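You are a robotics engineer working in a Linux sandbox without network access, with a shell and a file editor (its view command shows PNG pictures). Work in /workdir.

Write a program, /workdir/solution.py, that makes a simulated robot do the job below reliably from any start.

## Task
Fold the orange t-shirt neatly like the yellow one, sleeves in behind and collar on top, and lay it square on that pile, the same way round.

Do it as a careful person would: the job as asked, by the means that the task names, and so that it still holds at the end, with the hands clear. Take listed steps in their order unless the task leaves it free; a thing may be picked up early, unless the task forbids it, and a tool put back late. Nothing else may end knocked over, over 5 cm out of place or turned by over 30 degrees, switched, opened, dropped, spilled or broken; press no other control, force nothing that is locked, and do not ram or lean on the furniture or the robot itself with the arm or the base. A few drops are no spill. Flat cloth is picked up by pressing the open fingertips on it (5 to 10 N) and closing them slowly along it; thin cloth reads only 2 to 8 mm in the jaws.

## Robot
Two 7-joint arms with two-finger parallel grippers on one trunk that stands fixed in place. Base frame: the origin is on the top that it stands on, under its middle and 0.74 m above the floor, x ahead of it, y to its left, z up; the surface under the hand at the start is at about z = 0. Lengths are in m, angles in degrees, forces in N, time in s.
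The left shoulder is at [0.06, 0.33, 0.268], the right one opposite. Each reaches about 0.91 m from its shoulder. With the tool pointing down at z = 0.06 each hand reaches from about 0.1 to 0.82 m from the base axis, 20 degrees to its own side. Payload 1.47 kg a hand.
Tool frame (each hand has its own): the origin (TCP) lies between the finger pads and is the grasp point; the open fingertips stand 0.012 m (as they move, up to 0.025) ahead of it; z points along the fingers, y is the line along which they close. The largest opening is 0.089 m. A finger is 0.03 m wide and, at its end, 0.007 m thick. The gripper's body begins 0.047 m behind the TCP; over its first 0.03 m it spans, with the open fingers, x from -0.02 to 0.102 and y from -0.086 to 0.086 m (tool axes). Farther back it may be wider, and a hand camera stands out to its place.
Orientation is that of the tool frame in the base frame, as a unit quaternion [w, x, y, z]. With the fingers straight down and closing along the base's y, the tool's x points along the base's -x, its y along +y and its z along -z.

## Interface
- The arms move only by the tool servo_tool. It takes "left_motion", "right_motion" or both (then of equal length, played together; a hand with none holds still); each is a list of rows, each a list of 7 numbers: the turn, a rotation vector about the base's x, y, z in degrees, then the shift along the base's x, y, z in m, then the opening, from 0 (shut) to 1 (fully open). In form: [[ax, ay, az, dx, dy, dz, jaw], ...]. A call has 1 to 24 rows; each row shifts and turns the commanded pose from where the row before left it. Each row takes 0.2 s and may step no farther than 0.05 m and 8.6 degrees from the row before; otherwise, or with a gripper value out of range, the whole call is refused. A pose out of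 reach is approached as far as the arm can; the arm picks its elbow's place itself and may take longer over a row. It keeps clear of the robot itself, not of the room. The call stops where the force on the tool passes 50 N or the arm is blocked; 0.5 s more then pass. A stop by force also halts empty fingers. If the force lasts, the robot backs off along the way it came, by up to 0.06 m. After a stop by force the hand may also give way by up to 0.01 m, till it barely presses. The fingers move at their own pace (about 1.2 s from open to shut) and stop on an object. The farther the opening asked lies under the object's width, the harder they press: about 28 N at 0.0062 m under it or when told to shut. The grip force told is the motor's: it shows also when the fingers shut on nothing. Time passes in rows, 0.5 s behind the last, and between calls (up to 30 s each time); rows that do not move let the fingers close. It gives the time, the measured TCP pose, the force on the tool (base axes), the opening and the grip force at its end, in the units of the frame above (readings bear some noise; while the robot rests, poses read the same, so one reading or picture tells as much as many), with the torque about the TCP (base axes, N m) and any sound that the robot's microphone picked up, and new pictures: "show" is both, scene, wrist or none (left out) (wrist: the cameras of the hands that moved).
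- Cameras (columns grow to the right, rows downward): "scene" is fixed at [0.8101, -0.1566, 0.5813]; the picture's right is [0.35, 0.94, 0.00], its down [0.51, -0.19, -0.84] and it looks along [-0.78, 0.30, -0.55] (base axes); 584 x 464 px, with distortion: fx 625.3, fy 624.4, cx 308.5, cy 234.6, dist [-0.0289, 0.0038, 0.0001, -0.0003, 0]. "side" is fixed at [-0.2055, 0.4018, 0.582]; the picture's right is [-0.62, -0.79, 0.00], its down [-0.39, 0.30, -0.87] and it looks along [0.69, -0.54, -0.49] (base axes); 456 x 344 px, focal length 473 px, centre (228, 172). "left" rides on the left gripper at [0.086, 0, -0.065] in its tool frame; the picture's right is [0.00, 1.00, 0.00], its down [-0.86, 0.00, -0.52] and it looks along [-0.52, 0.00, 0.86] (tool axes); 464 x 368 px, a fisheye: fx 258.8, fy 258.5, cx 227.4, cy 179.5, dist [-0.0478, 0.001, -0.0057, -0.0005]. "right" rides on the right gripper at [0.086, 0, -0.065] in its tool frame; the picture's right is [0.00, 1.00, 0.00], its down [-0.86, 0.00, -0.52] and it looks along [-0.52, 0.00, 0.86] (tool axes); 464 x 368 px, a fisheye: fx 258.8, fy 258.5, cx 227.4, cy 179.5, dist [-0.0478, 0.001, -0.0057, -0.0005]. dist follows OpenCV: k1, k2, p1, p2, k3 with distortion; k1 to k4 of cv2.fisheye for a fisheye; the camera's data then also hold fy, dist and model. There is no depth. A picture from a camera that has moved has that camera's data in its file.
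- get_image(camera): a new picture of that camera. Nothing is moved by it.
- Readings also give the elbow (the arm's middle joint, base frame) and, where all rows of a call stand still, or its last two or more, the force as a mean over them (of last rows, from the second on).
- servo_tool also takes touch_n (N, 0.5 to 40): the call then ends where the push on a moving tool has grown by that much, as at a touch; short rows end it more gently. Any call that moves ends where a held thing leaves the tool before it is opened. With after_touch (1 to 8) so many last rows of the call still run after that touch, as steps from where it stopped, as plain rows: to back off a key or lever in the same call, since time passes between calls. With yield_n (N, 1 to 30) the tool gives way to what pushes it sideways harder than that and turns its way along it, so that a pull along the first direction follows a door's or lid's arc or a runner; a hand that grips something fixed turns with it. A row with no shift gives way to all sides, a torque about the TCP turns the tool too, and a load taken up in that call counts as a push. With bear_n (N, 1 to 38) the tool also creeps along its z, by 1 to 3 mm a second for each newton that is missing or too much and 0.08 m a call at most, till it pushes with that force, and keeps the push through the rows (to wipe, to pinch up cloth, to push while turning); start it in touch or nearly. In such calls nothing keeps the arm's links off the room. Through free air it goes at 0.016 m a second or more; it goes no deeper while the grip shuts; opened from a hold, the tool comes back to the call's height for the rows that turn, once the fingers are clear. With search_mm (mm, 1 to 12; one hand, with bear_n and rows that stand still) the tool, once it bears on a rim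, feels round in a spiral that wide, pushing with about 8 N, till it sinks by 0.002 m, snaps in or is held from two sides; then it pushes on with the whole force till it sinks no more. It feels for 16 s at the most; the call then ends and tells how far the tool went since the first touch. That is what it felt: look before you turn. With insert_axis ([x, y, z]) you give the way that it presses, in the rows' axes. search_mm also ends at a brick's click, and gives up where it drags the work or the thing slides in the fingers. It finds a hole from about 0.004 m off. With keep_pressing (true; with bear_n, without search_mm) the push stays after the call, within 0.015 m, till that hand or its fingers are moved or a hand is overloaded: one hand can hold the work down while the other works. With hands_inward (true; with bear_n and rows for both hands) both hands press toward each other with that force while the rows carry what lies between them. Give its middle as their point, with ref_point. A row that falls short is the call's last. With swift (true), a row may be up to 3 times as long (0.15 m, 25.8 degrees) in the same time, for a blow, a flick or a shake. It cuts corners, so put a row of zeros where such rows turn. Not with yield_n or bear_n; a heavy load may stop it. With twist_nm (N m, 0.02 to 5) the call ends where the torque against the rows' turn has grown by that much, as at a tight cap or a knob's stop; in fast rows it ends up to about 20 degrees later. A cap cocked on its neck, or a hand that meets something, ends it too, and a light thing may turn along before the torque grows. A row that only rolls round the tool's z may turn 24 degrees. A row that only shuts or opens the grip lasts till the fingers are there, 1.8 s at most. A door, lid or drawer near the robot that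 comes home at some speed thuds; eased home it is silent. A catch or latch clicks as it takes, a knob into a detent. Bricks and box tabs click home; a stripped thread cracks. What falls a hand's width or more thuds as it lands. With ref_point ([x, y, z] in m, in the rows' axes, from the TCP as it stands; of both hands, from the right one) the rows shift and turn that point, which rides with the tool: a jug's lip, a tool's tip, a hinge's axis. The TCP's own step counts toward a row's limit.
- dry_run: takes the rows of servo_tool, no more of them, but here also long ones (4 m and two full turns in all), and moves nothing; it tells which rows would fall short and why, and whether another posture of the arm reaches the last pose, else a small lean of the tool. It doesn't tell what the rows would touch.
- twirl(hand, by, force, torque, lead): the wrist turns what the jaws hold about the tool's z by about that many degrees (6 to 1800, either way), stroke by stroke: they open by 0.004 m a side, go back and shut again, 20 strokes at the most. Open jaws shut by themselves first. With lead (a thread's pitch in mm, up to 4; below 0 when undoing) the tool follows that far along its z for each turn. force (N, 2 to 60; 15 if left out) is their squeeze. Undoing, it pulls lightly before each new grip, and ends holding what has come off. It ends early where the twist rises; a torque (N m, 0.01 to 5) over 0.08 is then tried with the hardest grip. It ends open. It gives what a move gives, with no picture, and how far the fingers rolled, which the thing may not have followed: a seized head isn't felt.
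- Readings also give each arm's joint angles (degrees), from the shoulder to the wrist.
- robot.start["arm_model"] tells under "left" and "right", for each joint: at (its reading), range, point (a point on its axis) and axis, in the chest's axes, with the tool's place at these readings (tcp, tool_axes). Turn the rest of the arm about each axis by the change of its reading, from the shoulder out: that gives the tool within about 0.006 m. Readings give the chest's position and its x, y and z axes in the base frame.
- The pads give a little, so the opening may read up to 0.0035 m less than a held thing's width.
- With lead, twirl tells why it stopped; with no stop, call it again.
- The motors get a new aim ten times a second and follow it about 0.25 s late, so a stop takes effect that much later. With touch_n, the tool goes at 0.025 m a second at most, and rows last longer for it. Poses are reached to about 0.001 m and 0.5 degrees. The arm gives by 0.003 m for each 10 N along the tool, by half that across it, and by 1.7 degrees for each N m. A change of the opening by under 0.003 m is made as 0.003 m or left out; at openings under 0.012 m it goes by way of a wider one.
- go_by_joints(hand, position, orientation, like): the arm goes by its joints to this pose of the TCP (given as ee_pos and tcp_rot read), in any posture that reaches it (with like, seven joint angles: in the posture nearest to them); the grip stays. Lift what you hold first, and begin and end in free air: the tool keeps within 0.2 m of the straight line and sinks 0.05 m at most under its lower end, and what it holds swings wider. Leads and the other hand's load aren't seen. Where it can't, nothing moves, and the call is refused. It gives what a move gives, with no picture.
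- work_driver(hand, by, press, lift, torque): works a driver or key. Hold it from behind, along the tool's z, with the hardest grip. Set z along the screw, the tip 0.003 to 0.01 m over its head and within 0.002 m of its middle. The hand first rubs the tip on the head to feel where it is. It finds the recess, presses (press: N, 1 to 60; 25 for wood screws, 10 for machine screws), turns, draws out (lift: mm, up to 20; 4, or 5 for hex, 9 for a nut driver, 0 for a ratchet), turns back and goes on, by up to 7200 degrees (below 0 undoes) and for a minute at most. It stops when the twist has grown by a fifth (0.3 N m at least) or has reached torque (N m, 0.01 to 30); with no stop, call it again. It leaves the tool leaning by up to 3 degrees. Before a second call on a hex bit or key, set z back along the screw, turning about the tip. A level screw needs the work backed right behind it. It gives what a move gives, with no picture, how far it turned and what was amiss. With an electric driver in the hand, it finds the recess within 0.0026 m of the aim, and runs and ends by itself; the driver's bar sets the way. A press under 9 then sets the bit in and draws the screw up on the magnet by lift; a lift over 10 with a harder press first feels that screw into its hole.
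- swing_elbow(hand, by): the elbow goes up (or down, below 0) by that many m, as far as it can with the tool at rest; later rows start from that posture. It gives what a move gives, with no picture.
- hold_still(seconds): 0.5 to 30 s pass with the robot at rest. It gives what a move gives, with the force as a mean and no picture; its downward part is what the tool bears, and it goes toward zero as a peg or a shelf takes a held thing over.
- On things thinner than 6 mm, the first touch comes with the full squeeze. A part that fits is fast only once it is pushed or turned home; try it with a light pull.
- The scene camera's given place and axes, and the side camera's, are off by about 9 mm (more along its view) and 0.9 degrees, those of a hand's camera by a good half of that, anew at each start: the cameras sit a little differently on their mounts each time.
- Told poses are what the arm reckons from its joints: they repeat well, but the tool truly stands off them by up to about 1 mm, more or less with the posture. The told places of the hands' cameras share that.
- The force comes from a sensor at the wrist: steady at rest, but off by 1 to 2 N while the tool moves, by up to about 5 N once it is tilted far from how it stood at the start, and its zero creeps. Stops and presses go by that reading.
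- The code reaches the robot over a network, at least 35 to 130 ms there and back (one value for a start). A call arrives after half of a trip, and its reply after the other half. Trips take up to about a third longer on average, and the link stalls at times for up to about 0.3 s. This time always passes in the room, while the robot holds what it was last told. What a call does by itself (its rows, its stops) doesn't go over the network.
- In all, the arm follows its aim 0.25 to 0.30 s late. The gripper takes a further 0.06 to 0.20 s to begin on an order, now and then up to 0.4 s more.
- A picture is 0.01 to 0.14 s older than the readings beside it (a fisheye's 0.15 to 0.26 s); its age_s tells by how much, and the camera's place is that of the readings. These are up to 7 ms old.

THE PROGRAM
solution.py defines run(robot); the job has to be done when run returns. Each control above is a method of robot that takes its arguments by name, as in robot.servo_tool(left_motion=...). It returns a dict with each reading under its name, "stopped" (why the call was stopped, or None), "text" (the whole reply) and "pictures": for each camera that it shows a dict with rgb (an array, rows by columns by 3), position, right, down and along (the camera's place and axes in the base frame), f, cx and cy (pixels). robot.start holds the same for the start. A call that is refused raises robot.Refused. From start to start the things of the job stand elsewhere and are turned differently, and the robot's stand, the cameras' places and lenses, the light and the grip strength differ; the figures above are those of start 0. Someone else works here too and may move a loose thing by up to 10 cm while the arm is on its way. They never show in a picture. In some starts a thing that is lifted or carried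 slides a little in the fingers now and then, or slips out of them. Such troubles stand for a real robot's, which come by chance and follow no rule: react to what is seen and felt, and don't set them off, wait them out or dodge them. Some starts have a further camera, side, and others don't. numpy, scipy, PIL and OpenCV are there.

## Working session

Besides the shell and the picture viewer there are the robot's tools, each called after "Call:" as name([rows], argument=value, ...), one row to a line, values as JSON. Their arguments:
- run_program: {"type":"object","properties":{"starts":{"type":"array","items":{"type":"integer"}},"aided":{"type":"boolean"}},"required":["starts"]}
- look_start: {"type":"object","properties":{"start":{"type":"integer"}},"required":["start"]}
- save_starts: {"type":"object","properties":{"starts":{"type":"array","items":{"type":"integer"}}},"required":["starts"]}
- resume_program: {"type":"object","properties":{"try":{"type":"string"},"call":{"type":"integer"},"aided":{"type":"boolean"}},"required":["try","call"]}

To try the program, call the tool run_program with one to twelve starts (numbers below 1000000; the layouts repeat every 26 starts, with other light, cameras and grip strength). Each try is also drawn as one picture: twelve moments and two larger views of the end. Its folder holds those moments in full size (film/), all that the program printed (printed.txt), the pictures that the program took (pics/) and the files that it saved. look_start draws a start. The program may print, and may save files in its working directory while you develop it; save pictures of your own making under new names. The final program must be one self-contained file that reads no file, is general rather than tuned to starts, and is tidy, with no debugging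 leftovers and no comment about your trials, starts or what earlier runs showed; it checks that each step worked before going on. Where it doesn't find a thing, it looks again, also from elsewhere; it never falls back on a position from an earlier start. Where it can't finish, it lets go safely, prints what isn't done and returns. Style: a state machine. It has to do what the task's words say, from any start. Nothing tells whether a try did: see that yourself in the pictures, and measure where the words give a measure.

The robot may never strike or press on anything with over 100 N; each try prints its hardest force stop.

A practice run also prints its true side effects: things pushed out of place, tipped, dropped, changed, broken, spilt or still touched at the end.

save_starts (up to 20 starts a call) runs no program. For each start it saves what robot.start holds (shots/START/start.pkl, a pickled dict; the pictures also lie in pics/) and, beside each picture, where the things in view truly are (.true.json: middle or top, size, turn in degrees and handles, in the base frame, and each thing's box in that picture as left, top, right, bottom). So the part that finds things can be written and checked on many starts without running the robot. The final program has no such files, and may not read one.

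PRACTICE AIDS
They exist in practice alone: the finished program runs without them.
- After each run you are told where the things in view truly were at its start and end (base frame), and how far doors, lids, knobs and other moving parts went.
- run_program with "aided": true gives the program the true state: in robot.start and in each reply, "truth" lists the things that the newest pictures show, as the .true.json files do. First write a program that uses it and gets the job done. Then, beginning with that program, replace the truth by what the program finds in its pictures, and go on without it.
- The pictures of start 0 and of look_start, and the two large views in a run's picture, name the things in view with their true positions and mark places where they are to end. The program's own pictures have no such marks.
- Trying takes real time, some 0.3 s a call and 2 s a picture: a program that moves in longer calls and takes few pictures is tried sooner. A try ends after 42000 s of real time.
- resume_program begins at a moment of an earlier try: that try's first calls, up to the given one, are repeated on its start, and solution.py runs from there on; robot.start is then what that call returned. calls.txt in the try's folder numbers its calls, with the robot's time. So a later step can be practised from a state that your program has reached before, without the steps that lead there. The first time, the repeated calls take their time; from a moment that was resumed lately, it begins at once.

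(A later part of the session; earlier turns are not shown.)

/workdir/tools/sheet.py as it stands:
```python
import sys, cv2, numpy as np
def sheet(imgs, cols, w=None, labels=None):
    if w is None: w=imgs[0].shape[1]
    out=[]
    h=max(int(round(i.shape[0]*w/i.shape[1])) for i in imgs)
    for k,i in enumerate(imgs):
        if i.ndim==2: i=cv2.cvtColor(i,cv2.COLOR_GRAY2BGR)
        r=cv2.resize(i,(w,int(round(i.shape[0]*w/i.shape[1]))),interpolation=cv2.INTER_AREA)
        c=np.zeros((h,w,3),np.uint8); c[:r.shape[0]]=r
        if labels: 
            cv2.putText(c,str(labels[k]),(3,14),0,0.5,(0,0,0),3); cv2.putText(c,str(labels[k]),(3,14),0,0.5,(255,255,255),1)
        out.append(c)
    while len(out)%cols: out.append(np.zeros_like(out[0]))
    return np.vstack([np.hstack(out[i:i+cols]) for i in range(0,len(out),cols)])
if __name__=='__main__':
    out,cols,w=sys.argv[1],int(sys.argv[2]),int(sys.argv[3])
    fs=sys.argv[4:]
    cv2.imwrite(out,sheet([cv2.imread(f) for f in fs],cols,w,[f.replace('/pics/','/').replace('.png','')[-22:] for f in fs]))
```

View /workdir/view/d.png

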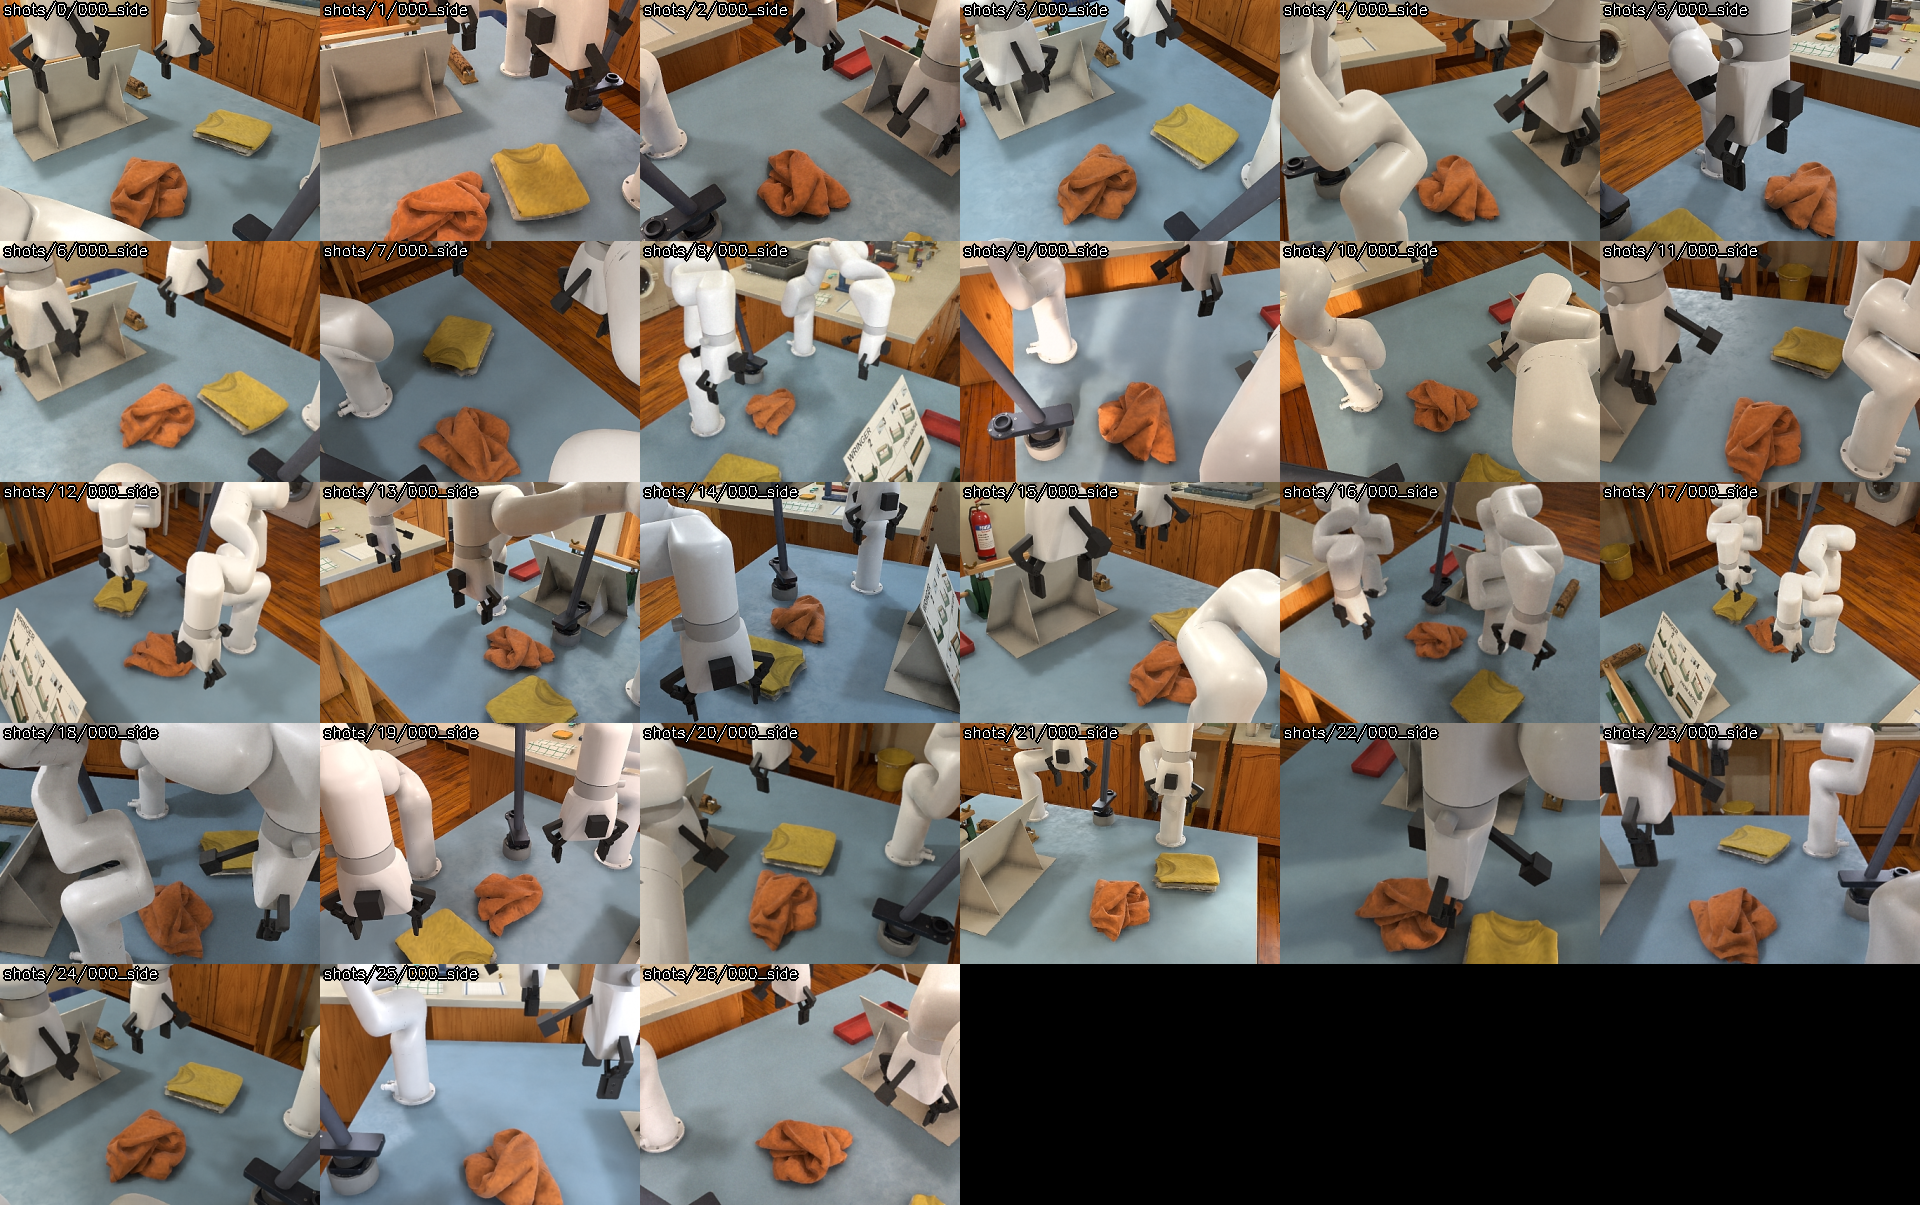

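View /workdir/view/e.png

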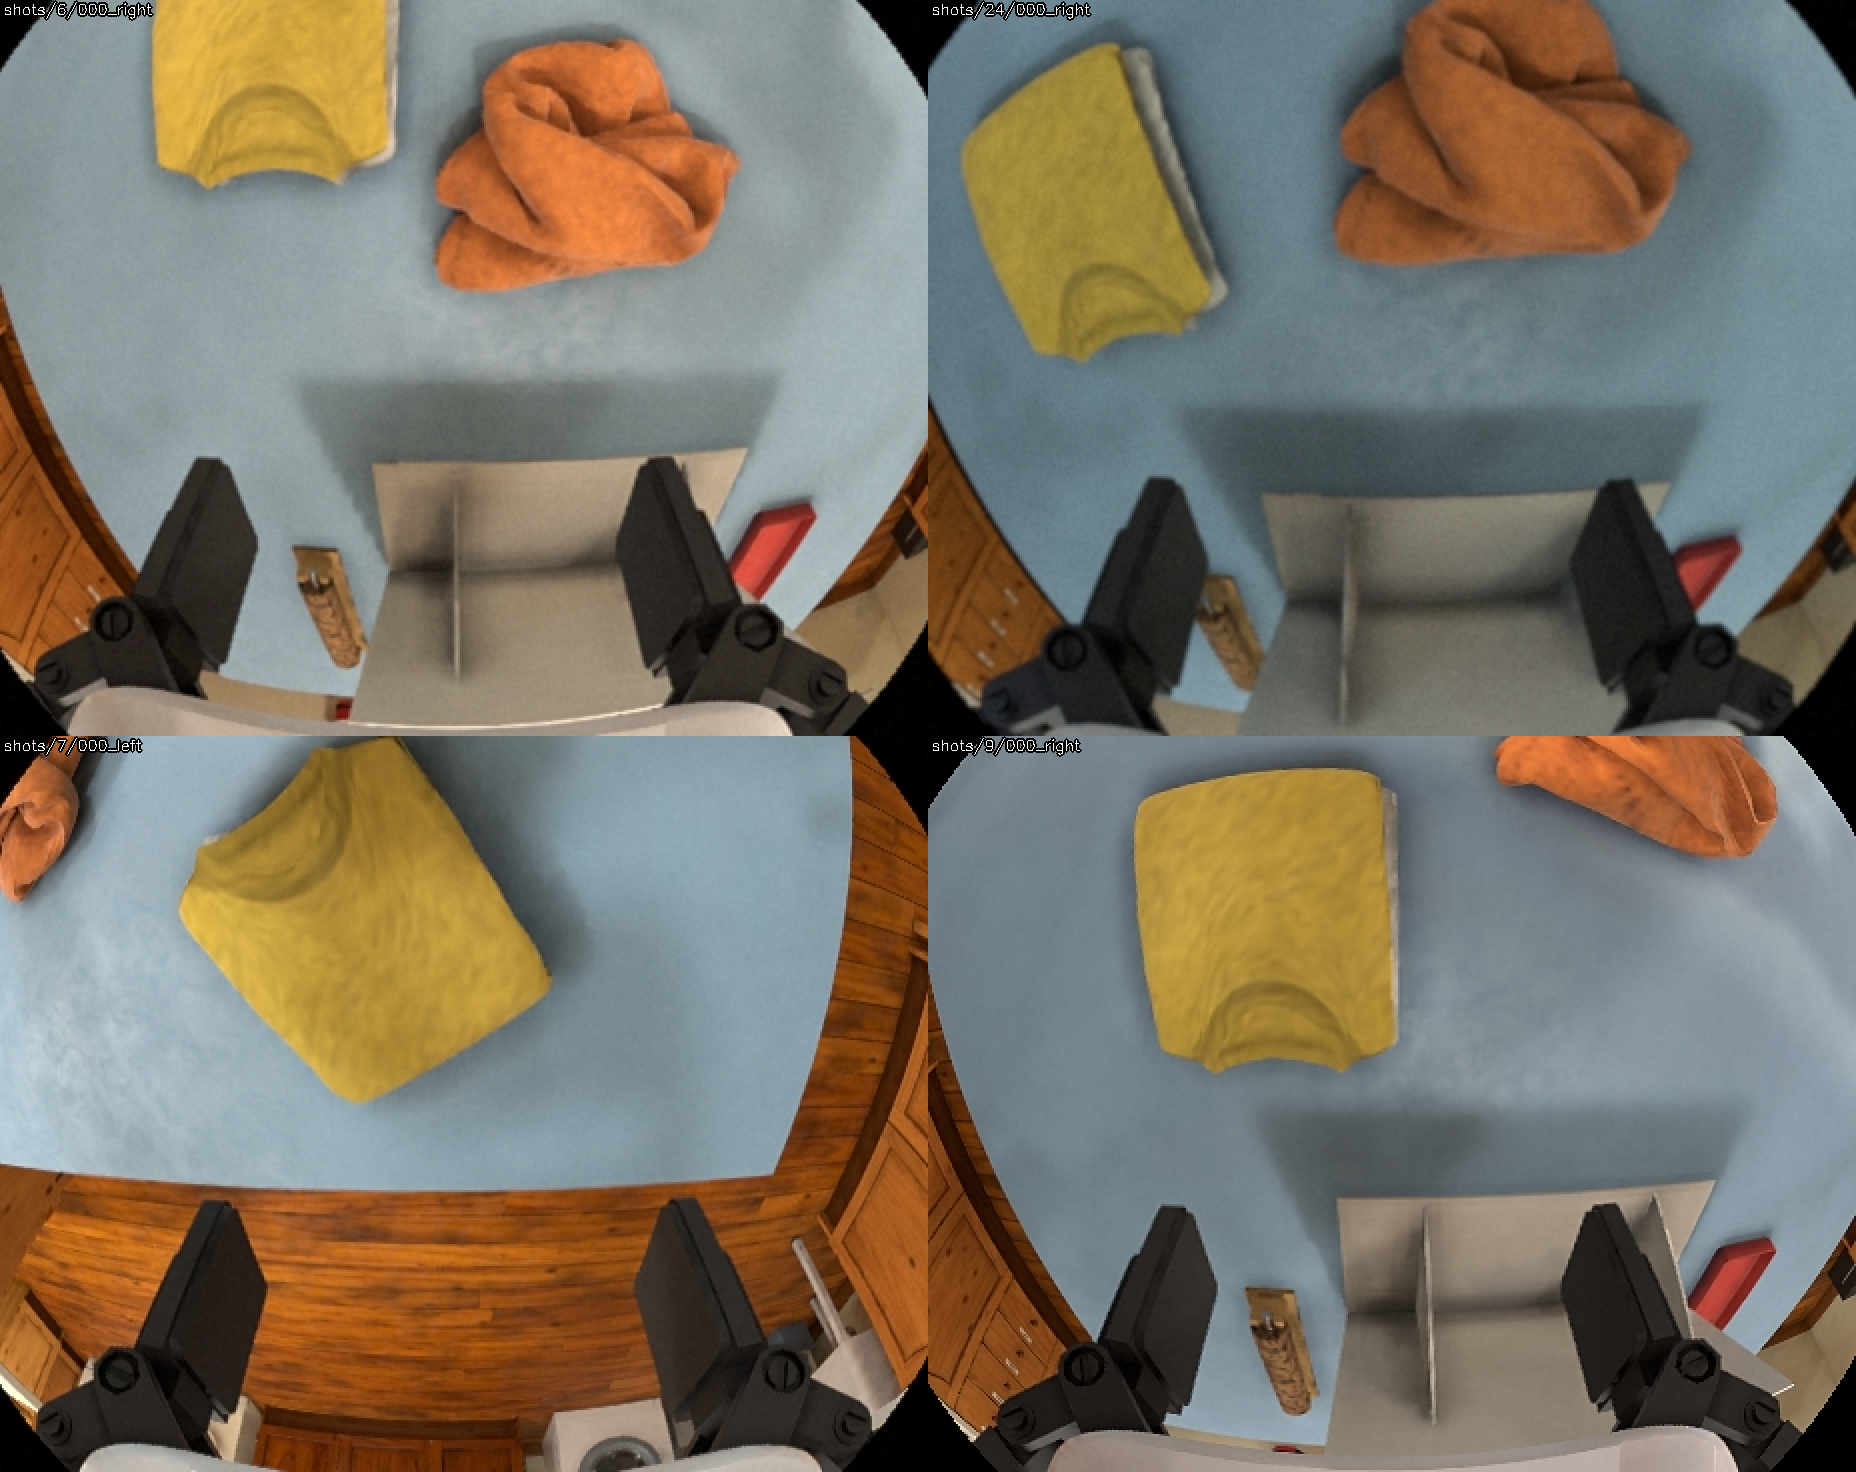

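```bash
cd /workdir; mkdir -p src; cat > src/base.py <<'E'
import time
import numpy as np
import cv2
from scipy.spatial.transform import Rotation as Rot

HANDS = ("left", "right")
DOWN = Rot.from_quat([0, 1, 0, 0])


def unit(v):
    v = np.asarray(v, float)
    return v / (np.linalg.norm(v) + 1e-12)


def tool_rot(yaw=0.0, pitch=0.0, roll=0.0):
    """Fingers down, closing along y; pitch > 0 swings the fingers back toward the camera's side."""
    return Rot.from_euler("ZYX", [yaw, pitch, roll], degrees=True) * DOWN


def project(pic, pts):
    d = np.asarray(pts, float) - pic["position"]
    x, y, z = d @ pic["right"], d @ pic["down"], d @ pic["along"]
    k = pic.get("dist")
    if pic.get("model") == "fisheye":
        r = np.hypot(x, y) + 1e-12
        t = np.arctan2(r, z)
        t2 = t * t
        s = t * (1 + t2 * (k[0] + t2 * (k[1] + t2 * (k[2] + t2 * k[3])))) / r
        u, v, ok = x * s, y * s, t < 1.05
    else:
        zz = np.maximum(z, 1e-6)
        u, v = x / zz, y / zz
        r2 = u * u + v * v
        ok = (z > 0.02) & (r2 < 1.0)
        if k is not None:
            s = 1 + r2 * (k[0] + r2 * (k[1] + r2 * k[4]))
            u, v = (u * s + 2 * k[2] * u * v + k[3] * (r2 + 2 * u * u),
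                    v * s + k[2] * (r2 + 2 * v * v) + 2 * k[3] * u * v)
    return pic["cx"] + pic["f"] * u, pic["cy"] + pic.get("fy", pic["f"]) * v, ok


class Rig:
    def __init__(self, robot):
        self.robot = robot
        self.take(robot.start)
        self.jaw = {h: min(1.0, robot.start[h + "_grip_width"] / 0.0889) for h in HANDS}
        self.cmd = {h: (self.pos[h].copy(), self.rot[h]) for h in HANDS}

    def take(self, r):
        self.r = r
        self.pos = {h: np.array(r[h + "_ee_pos"], float) for h in HANDS}
        self.rot = {h: Rot.from_quat(np.roll(r[h + "_tcp_rot"], -1)) for h in HANDS}
        return r

    def play(self, paths, **kw):
        """paths: hand -> list of (pos, rot, jaw), one per row."""
        n = len(next(iter(paths.values())))
        last = {h: (self.pos[h], self.rot[h]) for h in paths}
        for i in range(0, n, 24):
            args = {}
            for h, path in paths.items():
                rows = []
                p0, r0 = last[h]
                for p, r, j in path[i:i + 24]:
                    rows.append([*(r * r0.inv()).as_rotvec(degrees=True), *(p - p0), j])
                    p0, r0 = p, r
                last[h] = (p0, r0)
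                args[h + "_motion"] = [[float(x) for x in row] for row in rows]
                self.jaw[h] = rows[-1][6]
            t = time.time()
            r = self.take(self.robot.servo_tool(**args, **kw))
            print("t=%.1f real %.1f" % (r["time_s"], time.time() - t), r["stopped"],
                  *[(h, self.pos[h].tolist(), r[h + "_contact_force"], r[h + "_grip_width"]) for h in paths])
            if r["stopped"]:
                break
        return r

    def move(self, goals, step=0.045, hold=0, **kw):
        """goals: hand -> (pos, rot, jaw), None keeps."""
        full, n = {}, 1
        for h, (p, r, j) in goals.items():
            p = self.pos[h] if p is None else np.array(p, float)
            r = self.rot[h] if r is None else r
            j = self.jaw[h] if j is None else j
            rv = (r * self.rot[h].inv()).as_rotvec()
            n = max(n, int(np.ceil(np.linalg.norm(p - self.pos[h]) / step)), int(np.ceil(np.degrees(np.linalg.norm(rv)) / 8.4)))
            full[h] = (p, rv, j)
        paths = {h: [(self.pos[h] + (p - self.pos[h]) * min(k / n, 1), Rot.from_rotvec(rv * min(k / n, 1)) * self.rot[h], j)
                     for k in range(1, n + 1 + hold)] for h, (p, rv, j) in full.items()}
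        return self.play(paths, **kw)
E
cat src/base.py > solution.py; cat >> solution.py <<'E'

def run(robot):
    g = Rig(robot)
    print(robot.start.get("truth"))
    r = g.move({"left": ([0.30, 0.15, 0.42], tool_rot(0, 15), 1), "right": ([0.30, -0.25, 0.42], tool_rot(0, 15), 1)}, show="both")
    print(r["text"])
    r = g.move({"left": ([0.37, 0.033, 0.18], tool_rot(0, 15), 1)}, show="wrist")
    r = g.move({"left": ([0.342, 0.033, 0.10], tool_rot(0, 0), 0.6)})
    r = g.move({"left": ([0.342, 0.033, 0.05], tool_rot(0, 0), 0.6)})
    r = g.move({"left": (None, None, 0.0)}, hold=3, show="wrist")
    print(r["text"])
    r = g.move({"left": ([0.342, 0.033, 0.60], None, 0.0)}, show="both")
    print(r["text"])
    print(r.get("truth"))
    robot.get_image(camera="side")
    robot.get_image(camera="right")
E
```

```text
(no output)
```

Call:
run_program(starts=[0], aided=true)

```text
start 0: the program ran to its end; ended at 13 s after 8 calls; force stops 0; side effects: guest tee is still touched; picture: runs/003_start0/film.png
truly, at the start (base frame, m): orange t-shirt middle [0.342, 0.033, 0.026], its own corners (two of the hem, then the upper outer ends) [[0.361, 0.034, 0.001], [0.306, 0.072, 0.001], [0.271, 0.095, 0.005], [0.433, -0.006, 0.001]], the middle of its top edge [0.293, 0.137, 0.001], 24% lying open; folded yellow t-shirt middle [0.396, -0.349, 0.031], turned -71.0 degrees; folded white t-shirt middle [0.405, -0.339, 0.01], turned -74.0 degrees; wringer leaflet middle [0.751, 0.01, 0.133], turned 90.0 degrees
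truly, at the end (base frame, m): orange t-shirt middle [0.356, 0.03, 0.478], its own corners (two of the hem, then the upper outer ends) [[0.388, -0.017, 0.319], [0.403, 0.047, 0.32], [0.288, 0.033, 0.464], [0.425, 0.036, 0.44]], the middle of its top edge [0.299, 0.079, 0.44], 13% lying open; folded yellow t-shirt middle [0.396, -0.349, 0.031], turned -71.0 degrees; folded white t-shirt middle [0.405, -0.339, 0.01], turned -74.0 degrees
.0501]
left_tcp_rot: [0.002, -0.003, 1.0, 0.001]
left_contact_force: [-0.2, 0.4, 2.8]
left_mean force: [-0.13, 0.16, 2.15]
left_wrist_torque: [0.02, 0.02, 0.0]
left_grip_width: 0.0084
left_gripper_force: 26.2
left_joint angles: [67.5, 8.2, -20.4, 141.5, 5.2, 30.9, -137.0]
left_elbow: [0.1121, 0.2542, 0.5511]
right_ee_pos: [0.3002, -0.2502, 0.4204]
right_tcp_rot: [-0.13, 0.002, 0.992, -0.001]
right_contact_force: [0.1, 0.2, -0.1]
right_mean force: [0.11, 0.18, 0.01]
right_wrist_torque: [-0.02, 0.02, 0.01]
right_grip_width: 0.0889
right_gripper_force: 0.1
right_joint angles: [75.0, -39.0, -35.8, 108.6, -11.7, 114.8, -136.1]
right_elbow: [0.0498, -0.4838, 0.5217]
left joints allow a turn about the tool's z of: [40.0, -350.0]
chest position: [0.0, -0.0001, 0.2681]
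chest axes: [[1.0, 0.0, 0.0], [0.0, 1.0, 0.0], [0.0, 0.0, 1.0]]
t=12.3 real 41.9 None ('left', [0.3406, 0.0337, 0.5784], [-0.3, 0.1, -0.3], 0.008)
time_s: 12.3
left_ee_pos: [0.3406, 0.0337, 0.5784]
left_tcp_rot: [0.002, 0.001, 1.0, 0.001]
left_contact_force: [-0.3, 0.1, -0.3]
left_wrist_torque: [-0.03, -0.03, 0.01]
left_grip_width: 0.008
left_gripper_force: 24.9
left_joint angles: [56.8, 20.1, -24.0, 25.2, 11.2, 135.7, -138.0]
left_elbow: [0.158, 0.22, 0.527]
left hand out of reach, approached as far as the arm can: row 13 (row 13: the arm is stretched; short by 0.021 m and 0.0 degrees)
right_ee_pos: [0.3001, -0.2502, 0.4204]
right_tcp_rot: [-0.13, 0.002, 0.992, -0.001]
right_contact_force: [0.0, 0.1, 0.0]
right_wrist_torque: [-0.01, 0.0, 0.01]
right_grip_width: 0.0889
right_gripper_force: 0.2
right_joint angles: [75.0, -39.1, -35.7, 108.7, -11.8, 114.8, -136.1]
right_elbow: [0.0498, -0.4838, 0.5217]
left joints allow a turn about the tool's z of: [40.0, -320.0]
chest position: [0.0, -0.0001, 0.2681]
chest axes: [[1.0, 0.0, 0.0], [0.0, 1.0, 0.0], [0.0, 0.0, 1.0]]
[{'name': 'orange t-shirt', 'centre': [0.356, 0.032, 0.478], 'corners': [[0.276, 0.008, 0.484], [0.419, -0.025, 0.449], [0.424, 0.067, 0.514], [0.274, 0.076, 0.499]], 'top_z': 0.576, 'own_corners': [[0.391, -0.009, 0.318], [0.404, 0.052, 0.32], [0.288, 0.031, 0.464], [0.425, 0.036, 0.44]], 'lies_open': 0.13, 'neck': [0.3, 0.076, 0.439]}, {'name': 'folded yellow t-shirt', 'centre': [0.396, -0.349, 0.031], 'size': [0.189, 0.229, 0.021], 'yaw': -71.0, 'tilt': 0, 'foot_top_z': [0.021, 0.042]}, {'name': 'folded white t-shirt', 'centre': [0.405, -0.339, 0.01], 'size': [0.189, 0.229, 0.021], 'yaw': -74.0, 'tilt': 0, 'foot_top_z': [-0.002, 0.022]}]
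```

```bash
cd /workdir; ls -R runs | head -60; cat runs/003_start0/calls.txt; grep real runs/003_start0/printed.txt
```

```text
runs:
003_start0

runs/003_start0:
calls.txt
film
film.png
pics
printed.txt
solution.py

runs/003_start0/film:
00_0s.png
01_0s.png
02_2s.png
03_2s.png
04_2s.png
05_9s.png
06_9s.png
07_12s.png
08_12s.png
09_12s.png
10_13s.png
11_13s.png

runs/003_start0/pics:
000_left.json
000_left.png
000_right.json
000_right.png
000_scene.json
000_scene.png
000_side.json
000_side.png
001_left.json
001_left.png
001_right.json
001_right.png
001_scene.json
001_scene.png
002_left.json
002_left.png
005_left.json
005_left.png
007_left.json
007_left.png
007_scene.json
007_scene.png
008_side.json
008_side.png
009_right.json
009_right.png
1 1.8 s servo_tool
2 3.9 s servo_tool
3 4.9 s servo_tool
4 6.0 s servo_tool
5 8.8 s servo_tool
6 12.3 s servo_tool
7 12.4 s get_image
8 12.5 s get_image
t=1.8 real 2.6 None ('left', [0.2997, 0.1495, 0.4207], [-0.4, -0.5, -0.5], 0.0889) ('right', [0.3, -0.2503, 0.4207], [0.0, 0.0, 0.3], 0.0889)
t=3.9 real 1.7 None ('left', [0.3707, 0.0344, 0.1799], [0.0, 0.0, 0.1], 0.0889)
t=4.9 real 1.7 None ('left', [0.3424, 0.0326, 0.0998], [0.1, -0.4, 0.5], 0.0528)
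t=6.0 real 8.4 None ('left', [0.3413, 0.0331, 0.0497], [-0.5, -0.1, 1.7], 0.0528)
t=8.8 real 39.8 None ('left', [0.3417, 0.0334, 0.0501], [-0.2, 0.4, 2.8], 0.0084)
t=12.3 real 41.9 None ('left', [0.3406, 0.0337, 0.5784], [-0.3, 0.1, -0.3], 0.008)
```

View /workdir/runs/003_start0/film.png

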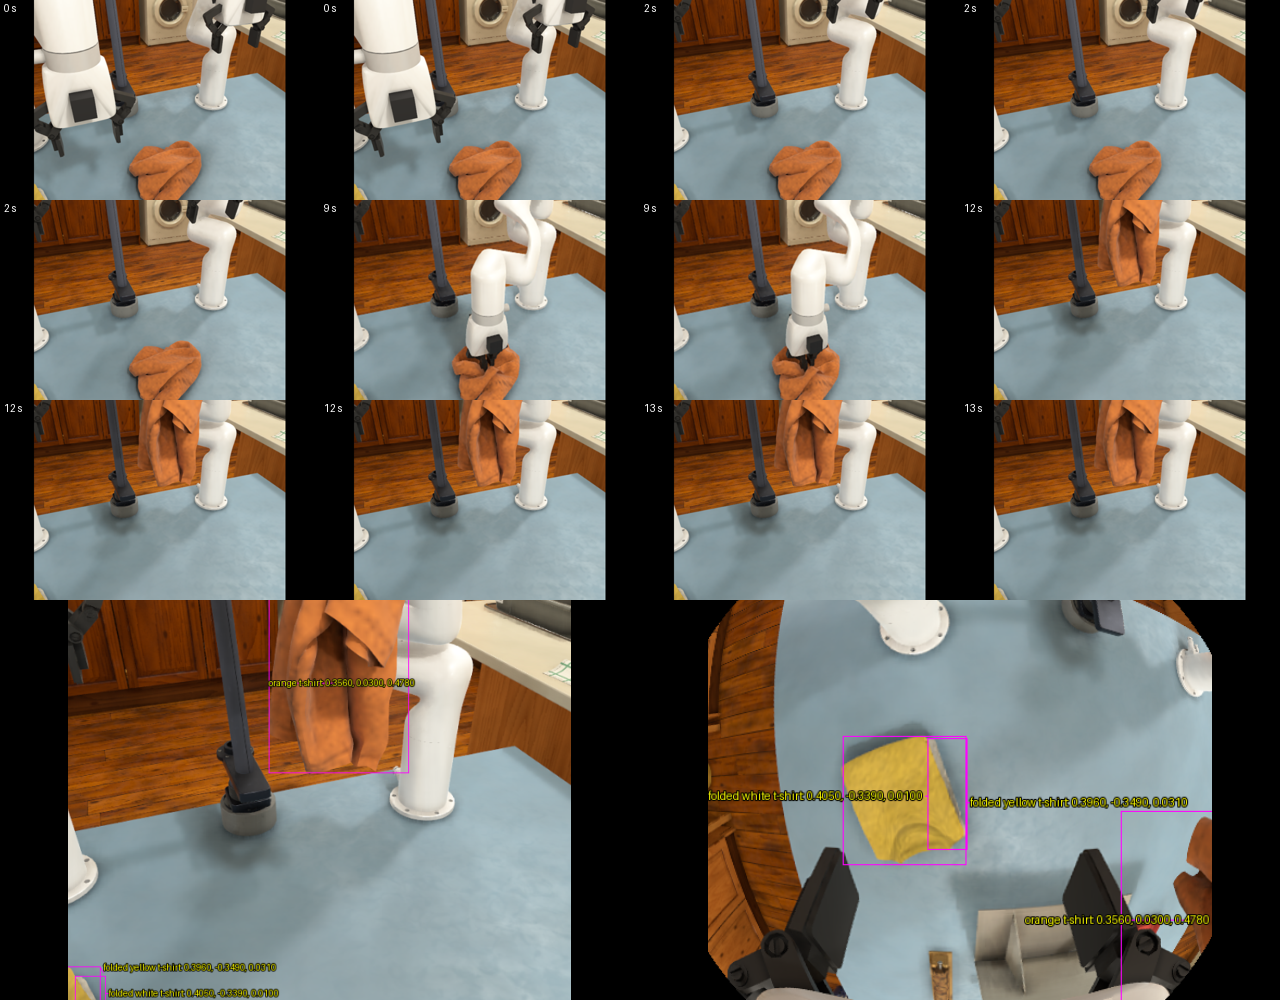

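```bash
cd /workdir; P=runs/003_start0/pics; python3 tools/sheet.py view/a.png 3 640 $P/001_left.png $P/001_right.png $P/002_left.png $P/005_left.png $P/007_left.png $P/007_scene.png $P/008_side.png $P/009_right.png; head -c 1500 runs/003_start0/printed.txt
```

```text
[{'name': 'orange t-shirt', 'centre': [0.342, 0.033, 0.026], 'corners': [[0.226, 0.018, 0.005], [0.319, -0.065, 0.031], [0.47, -0.008, 0.007], [0.327, 0.146, 0.008]], 'top_z': 0.073, 'own_corners': [[0.361, 0.034, 0.001], [0.306, 0.072, 0.001], [0.271, 0.095, 0.005], [0.433, -0.006, 0.001]], 'lies_open': 0.24, 'neck': [0.293, 0.137, 0.001]}, {'name': 'folded yellow t-shirt', 'centre': [0.396, -0.349, 0.031], 'size': [0.189, 0.229, 0.021], 'yaw': -71.0, 'tilt': 0, 'foot_top_z': [0.021, 0.042]}, {'name': 'folded white t-shirt', 'centre': [0.405, -0.339, 0.01], 'size': [0.189, 0.229, 0.021], 'yaw': -74.0, 'tilt': 0, 'foot_top_z': [-0.002, 0.022]}, {'name': 'wringer leaflet', 'centre': [0.751, 0.01, 0.133], 'size': [0.42, 0.193, 0.265], 'yaw': 90.0, 'tilt': 0, 'foot_top_z': [0.0, 0.265]}]
t=1.8 real 2.6 None ('left', [0.2997, 0.1495, 0.4207], [-0.4, -0.5, -0.5], 0.0889) ('right', [0.3, -0.2503, 0.4207], [0.0, 0.0, 0.3], 0.0889)
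time_s: 1.8
left_ee_pos: [0.2997, 0.1495, 0.4207]
left_tcp_rot: [-0.13, 0.0, 0.992, -0.001]
left_contact_force: [-0.4, -0.5, -0.5]
left_wrist_torque: [0.09, -0.03, -0.03]
left_grip_width: 0.0889
left_gripper_force: 0.0
left_joint angles: [65.1, -23.6, -25.3, 104.4, 0.3, 108.1, -137.3]
left_elbow: [0.0488, 0.4058, 0.556]
right_ee_pos: [0.3, -0.2503, 0.4207]
right_tcp_rot: [-0.128, 0.002, 0.992, 0.001]
right_contact_force: [0.0, 0.0, 0.3]
right_wrist_torque: [0.0, 0.0, 0.01]
right_grip_width: 0.0889
right_gripper_force: 0.1
right_joint angles: [74.9, -39.3, 
```

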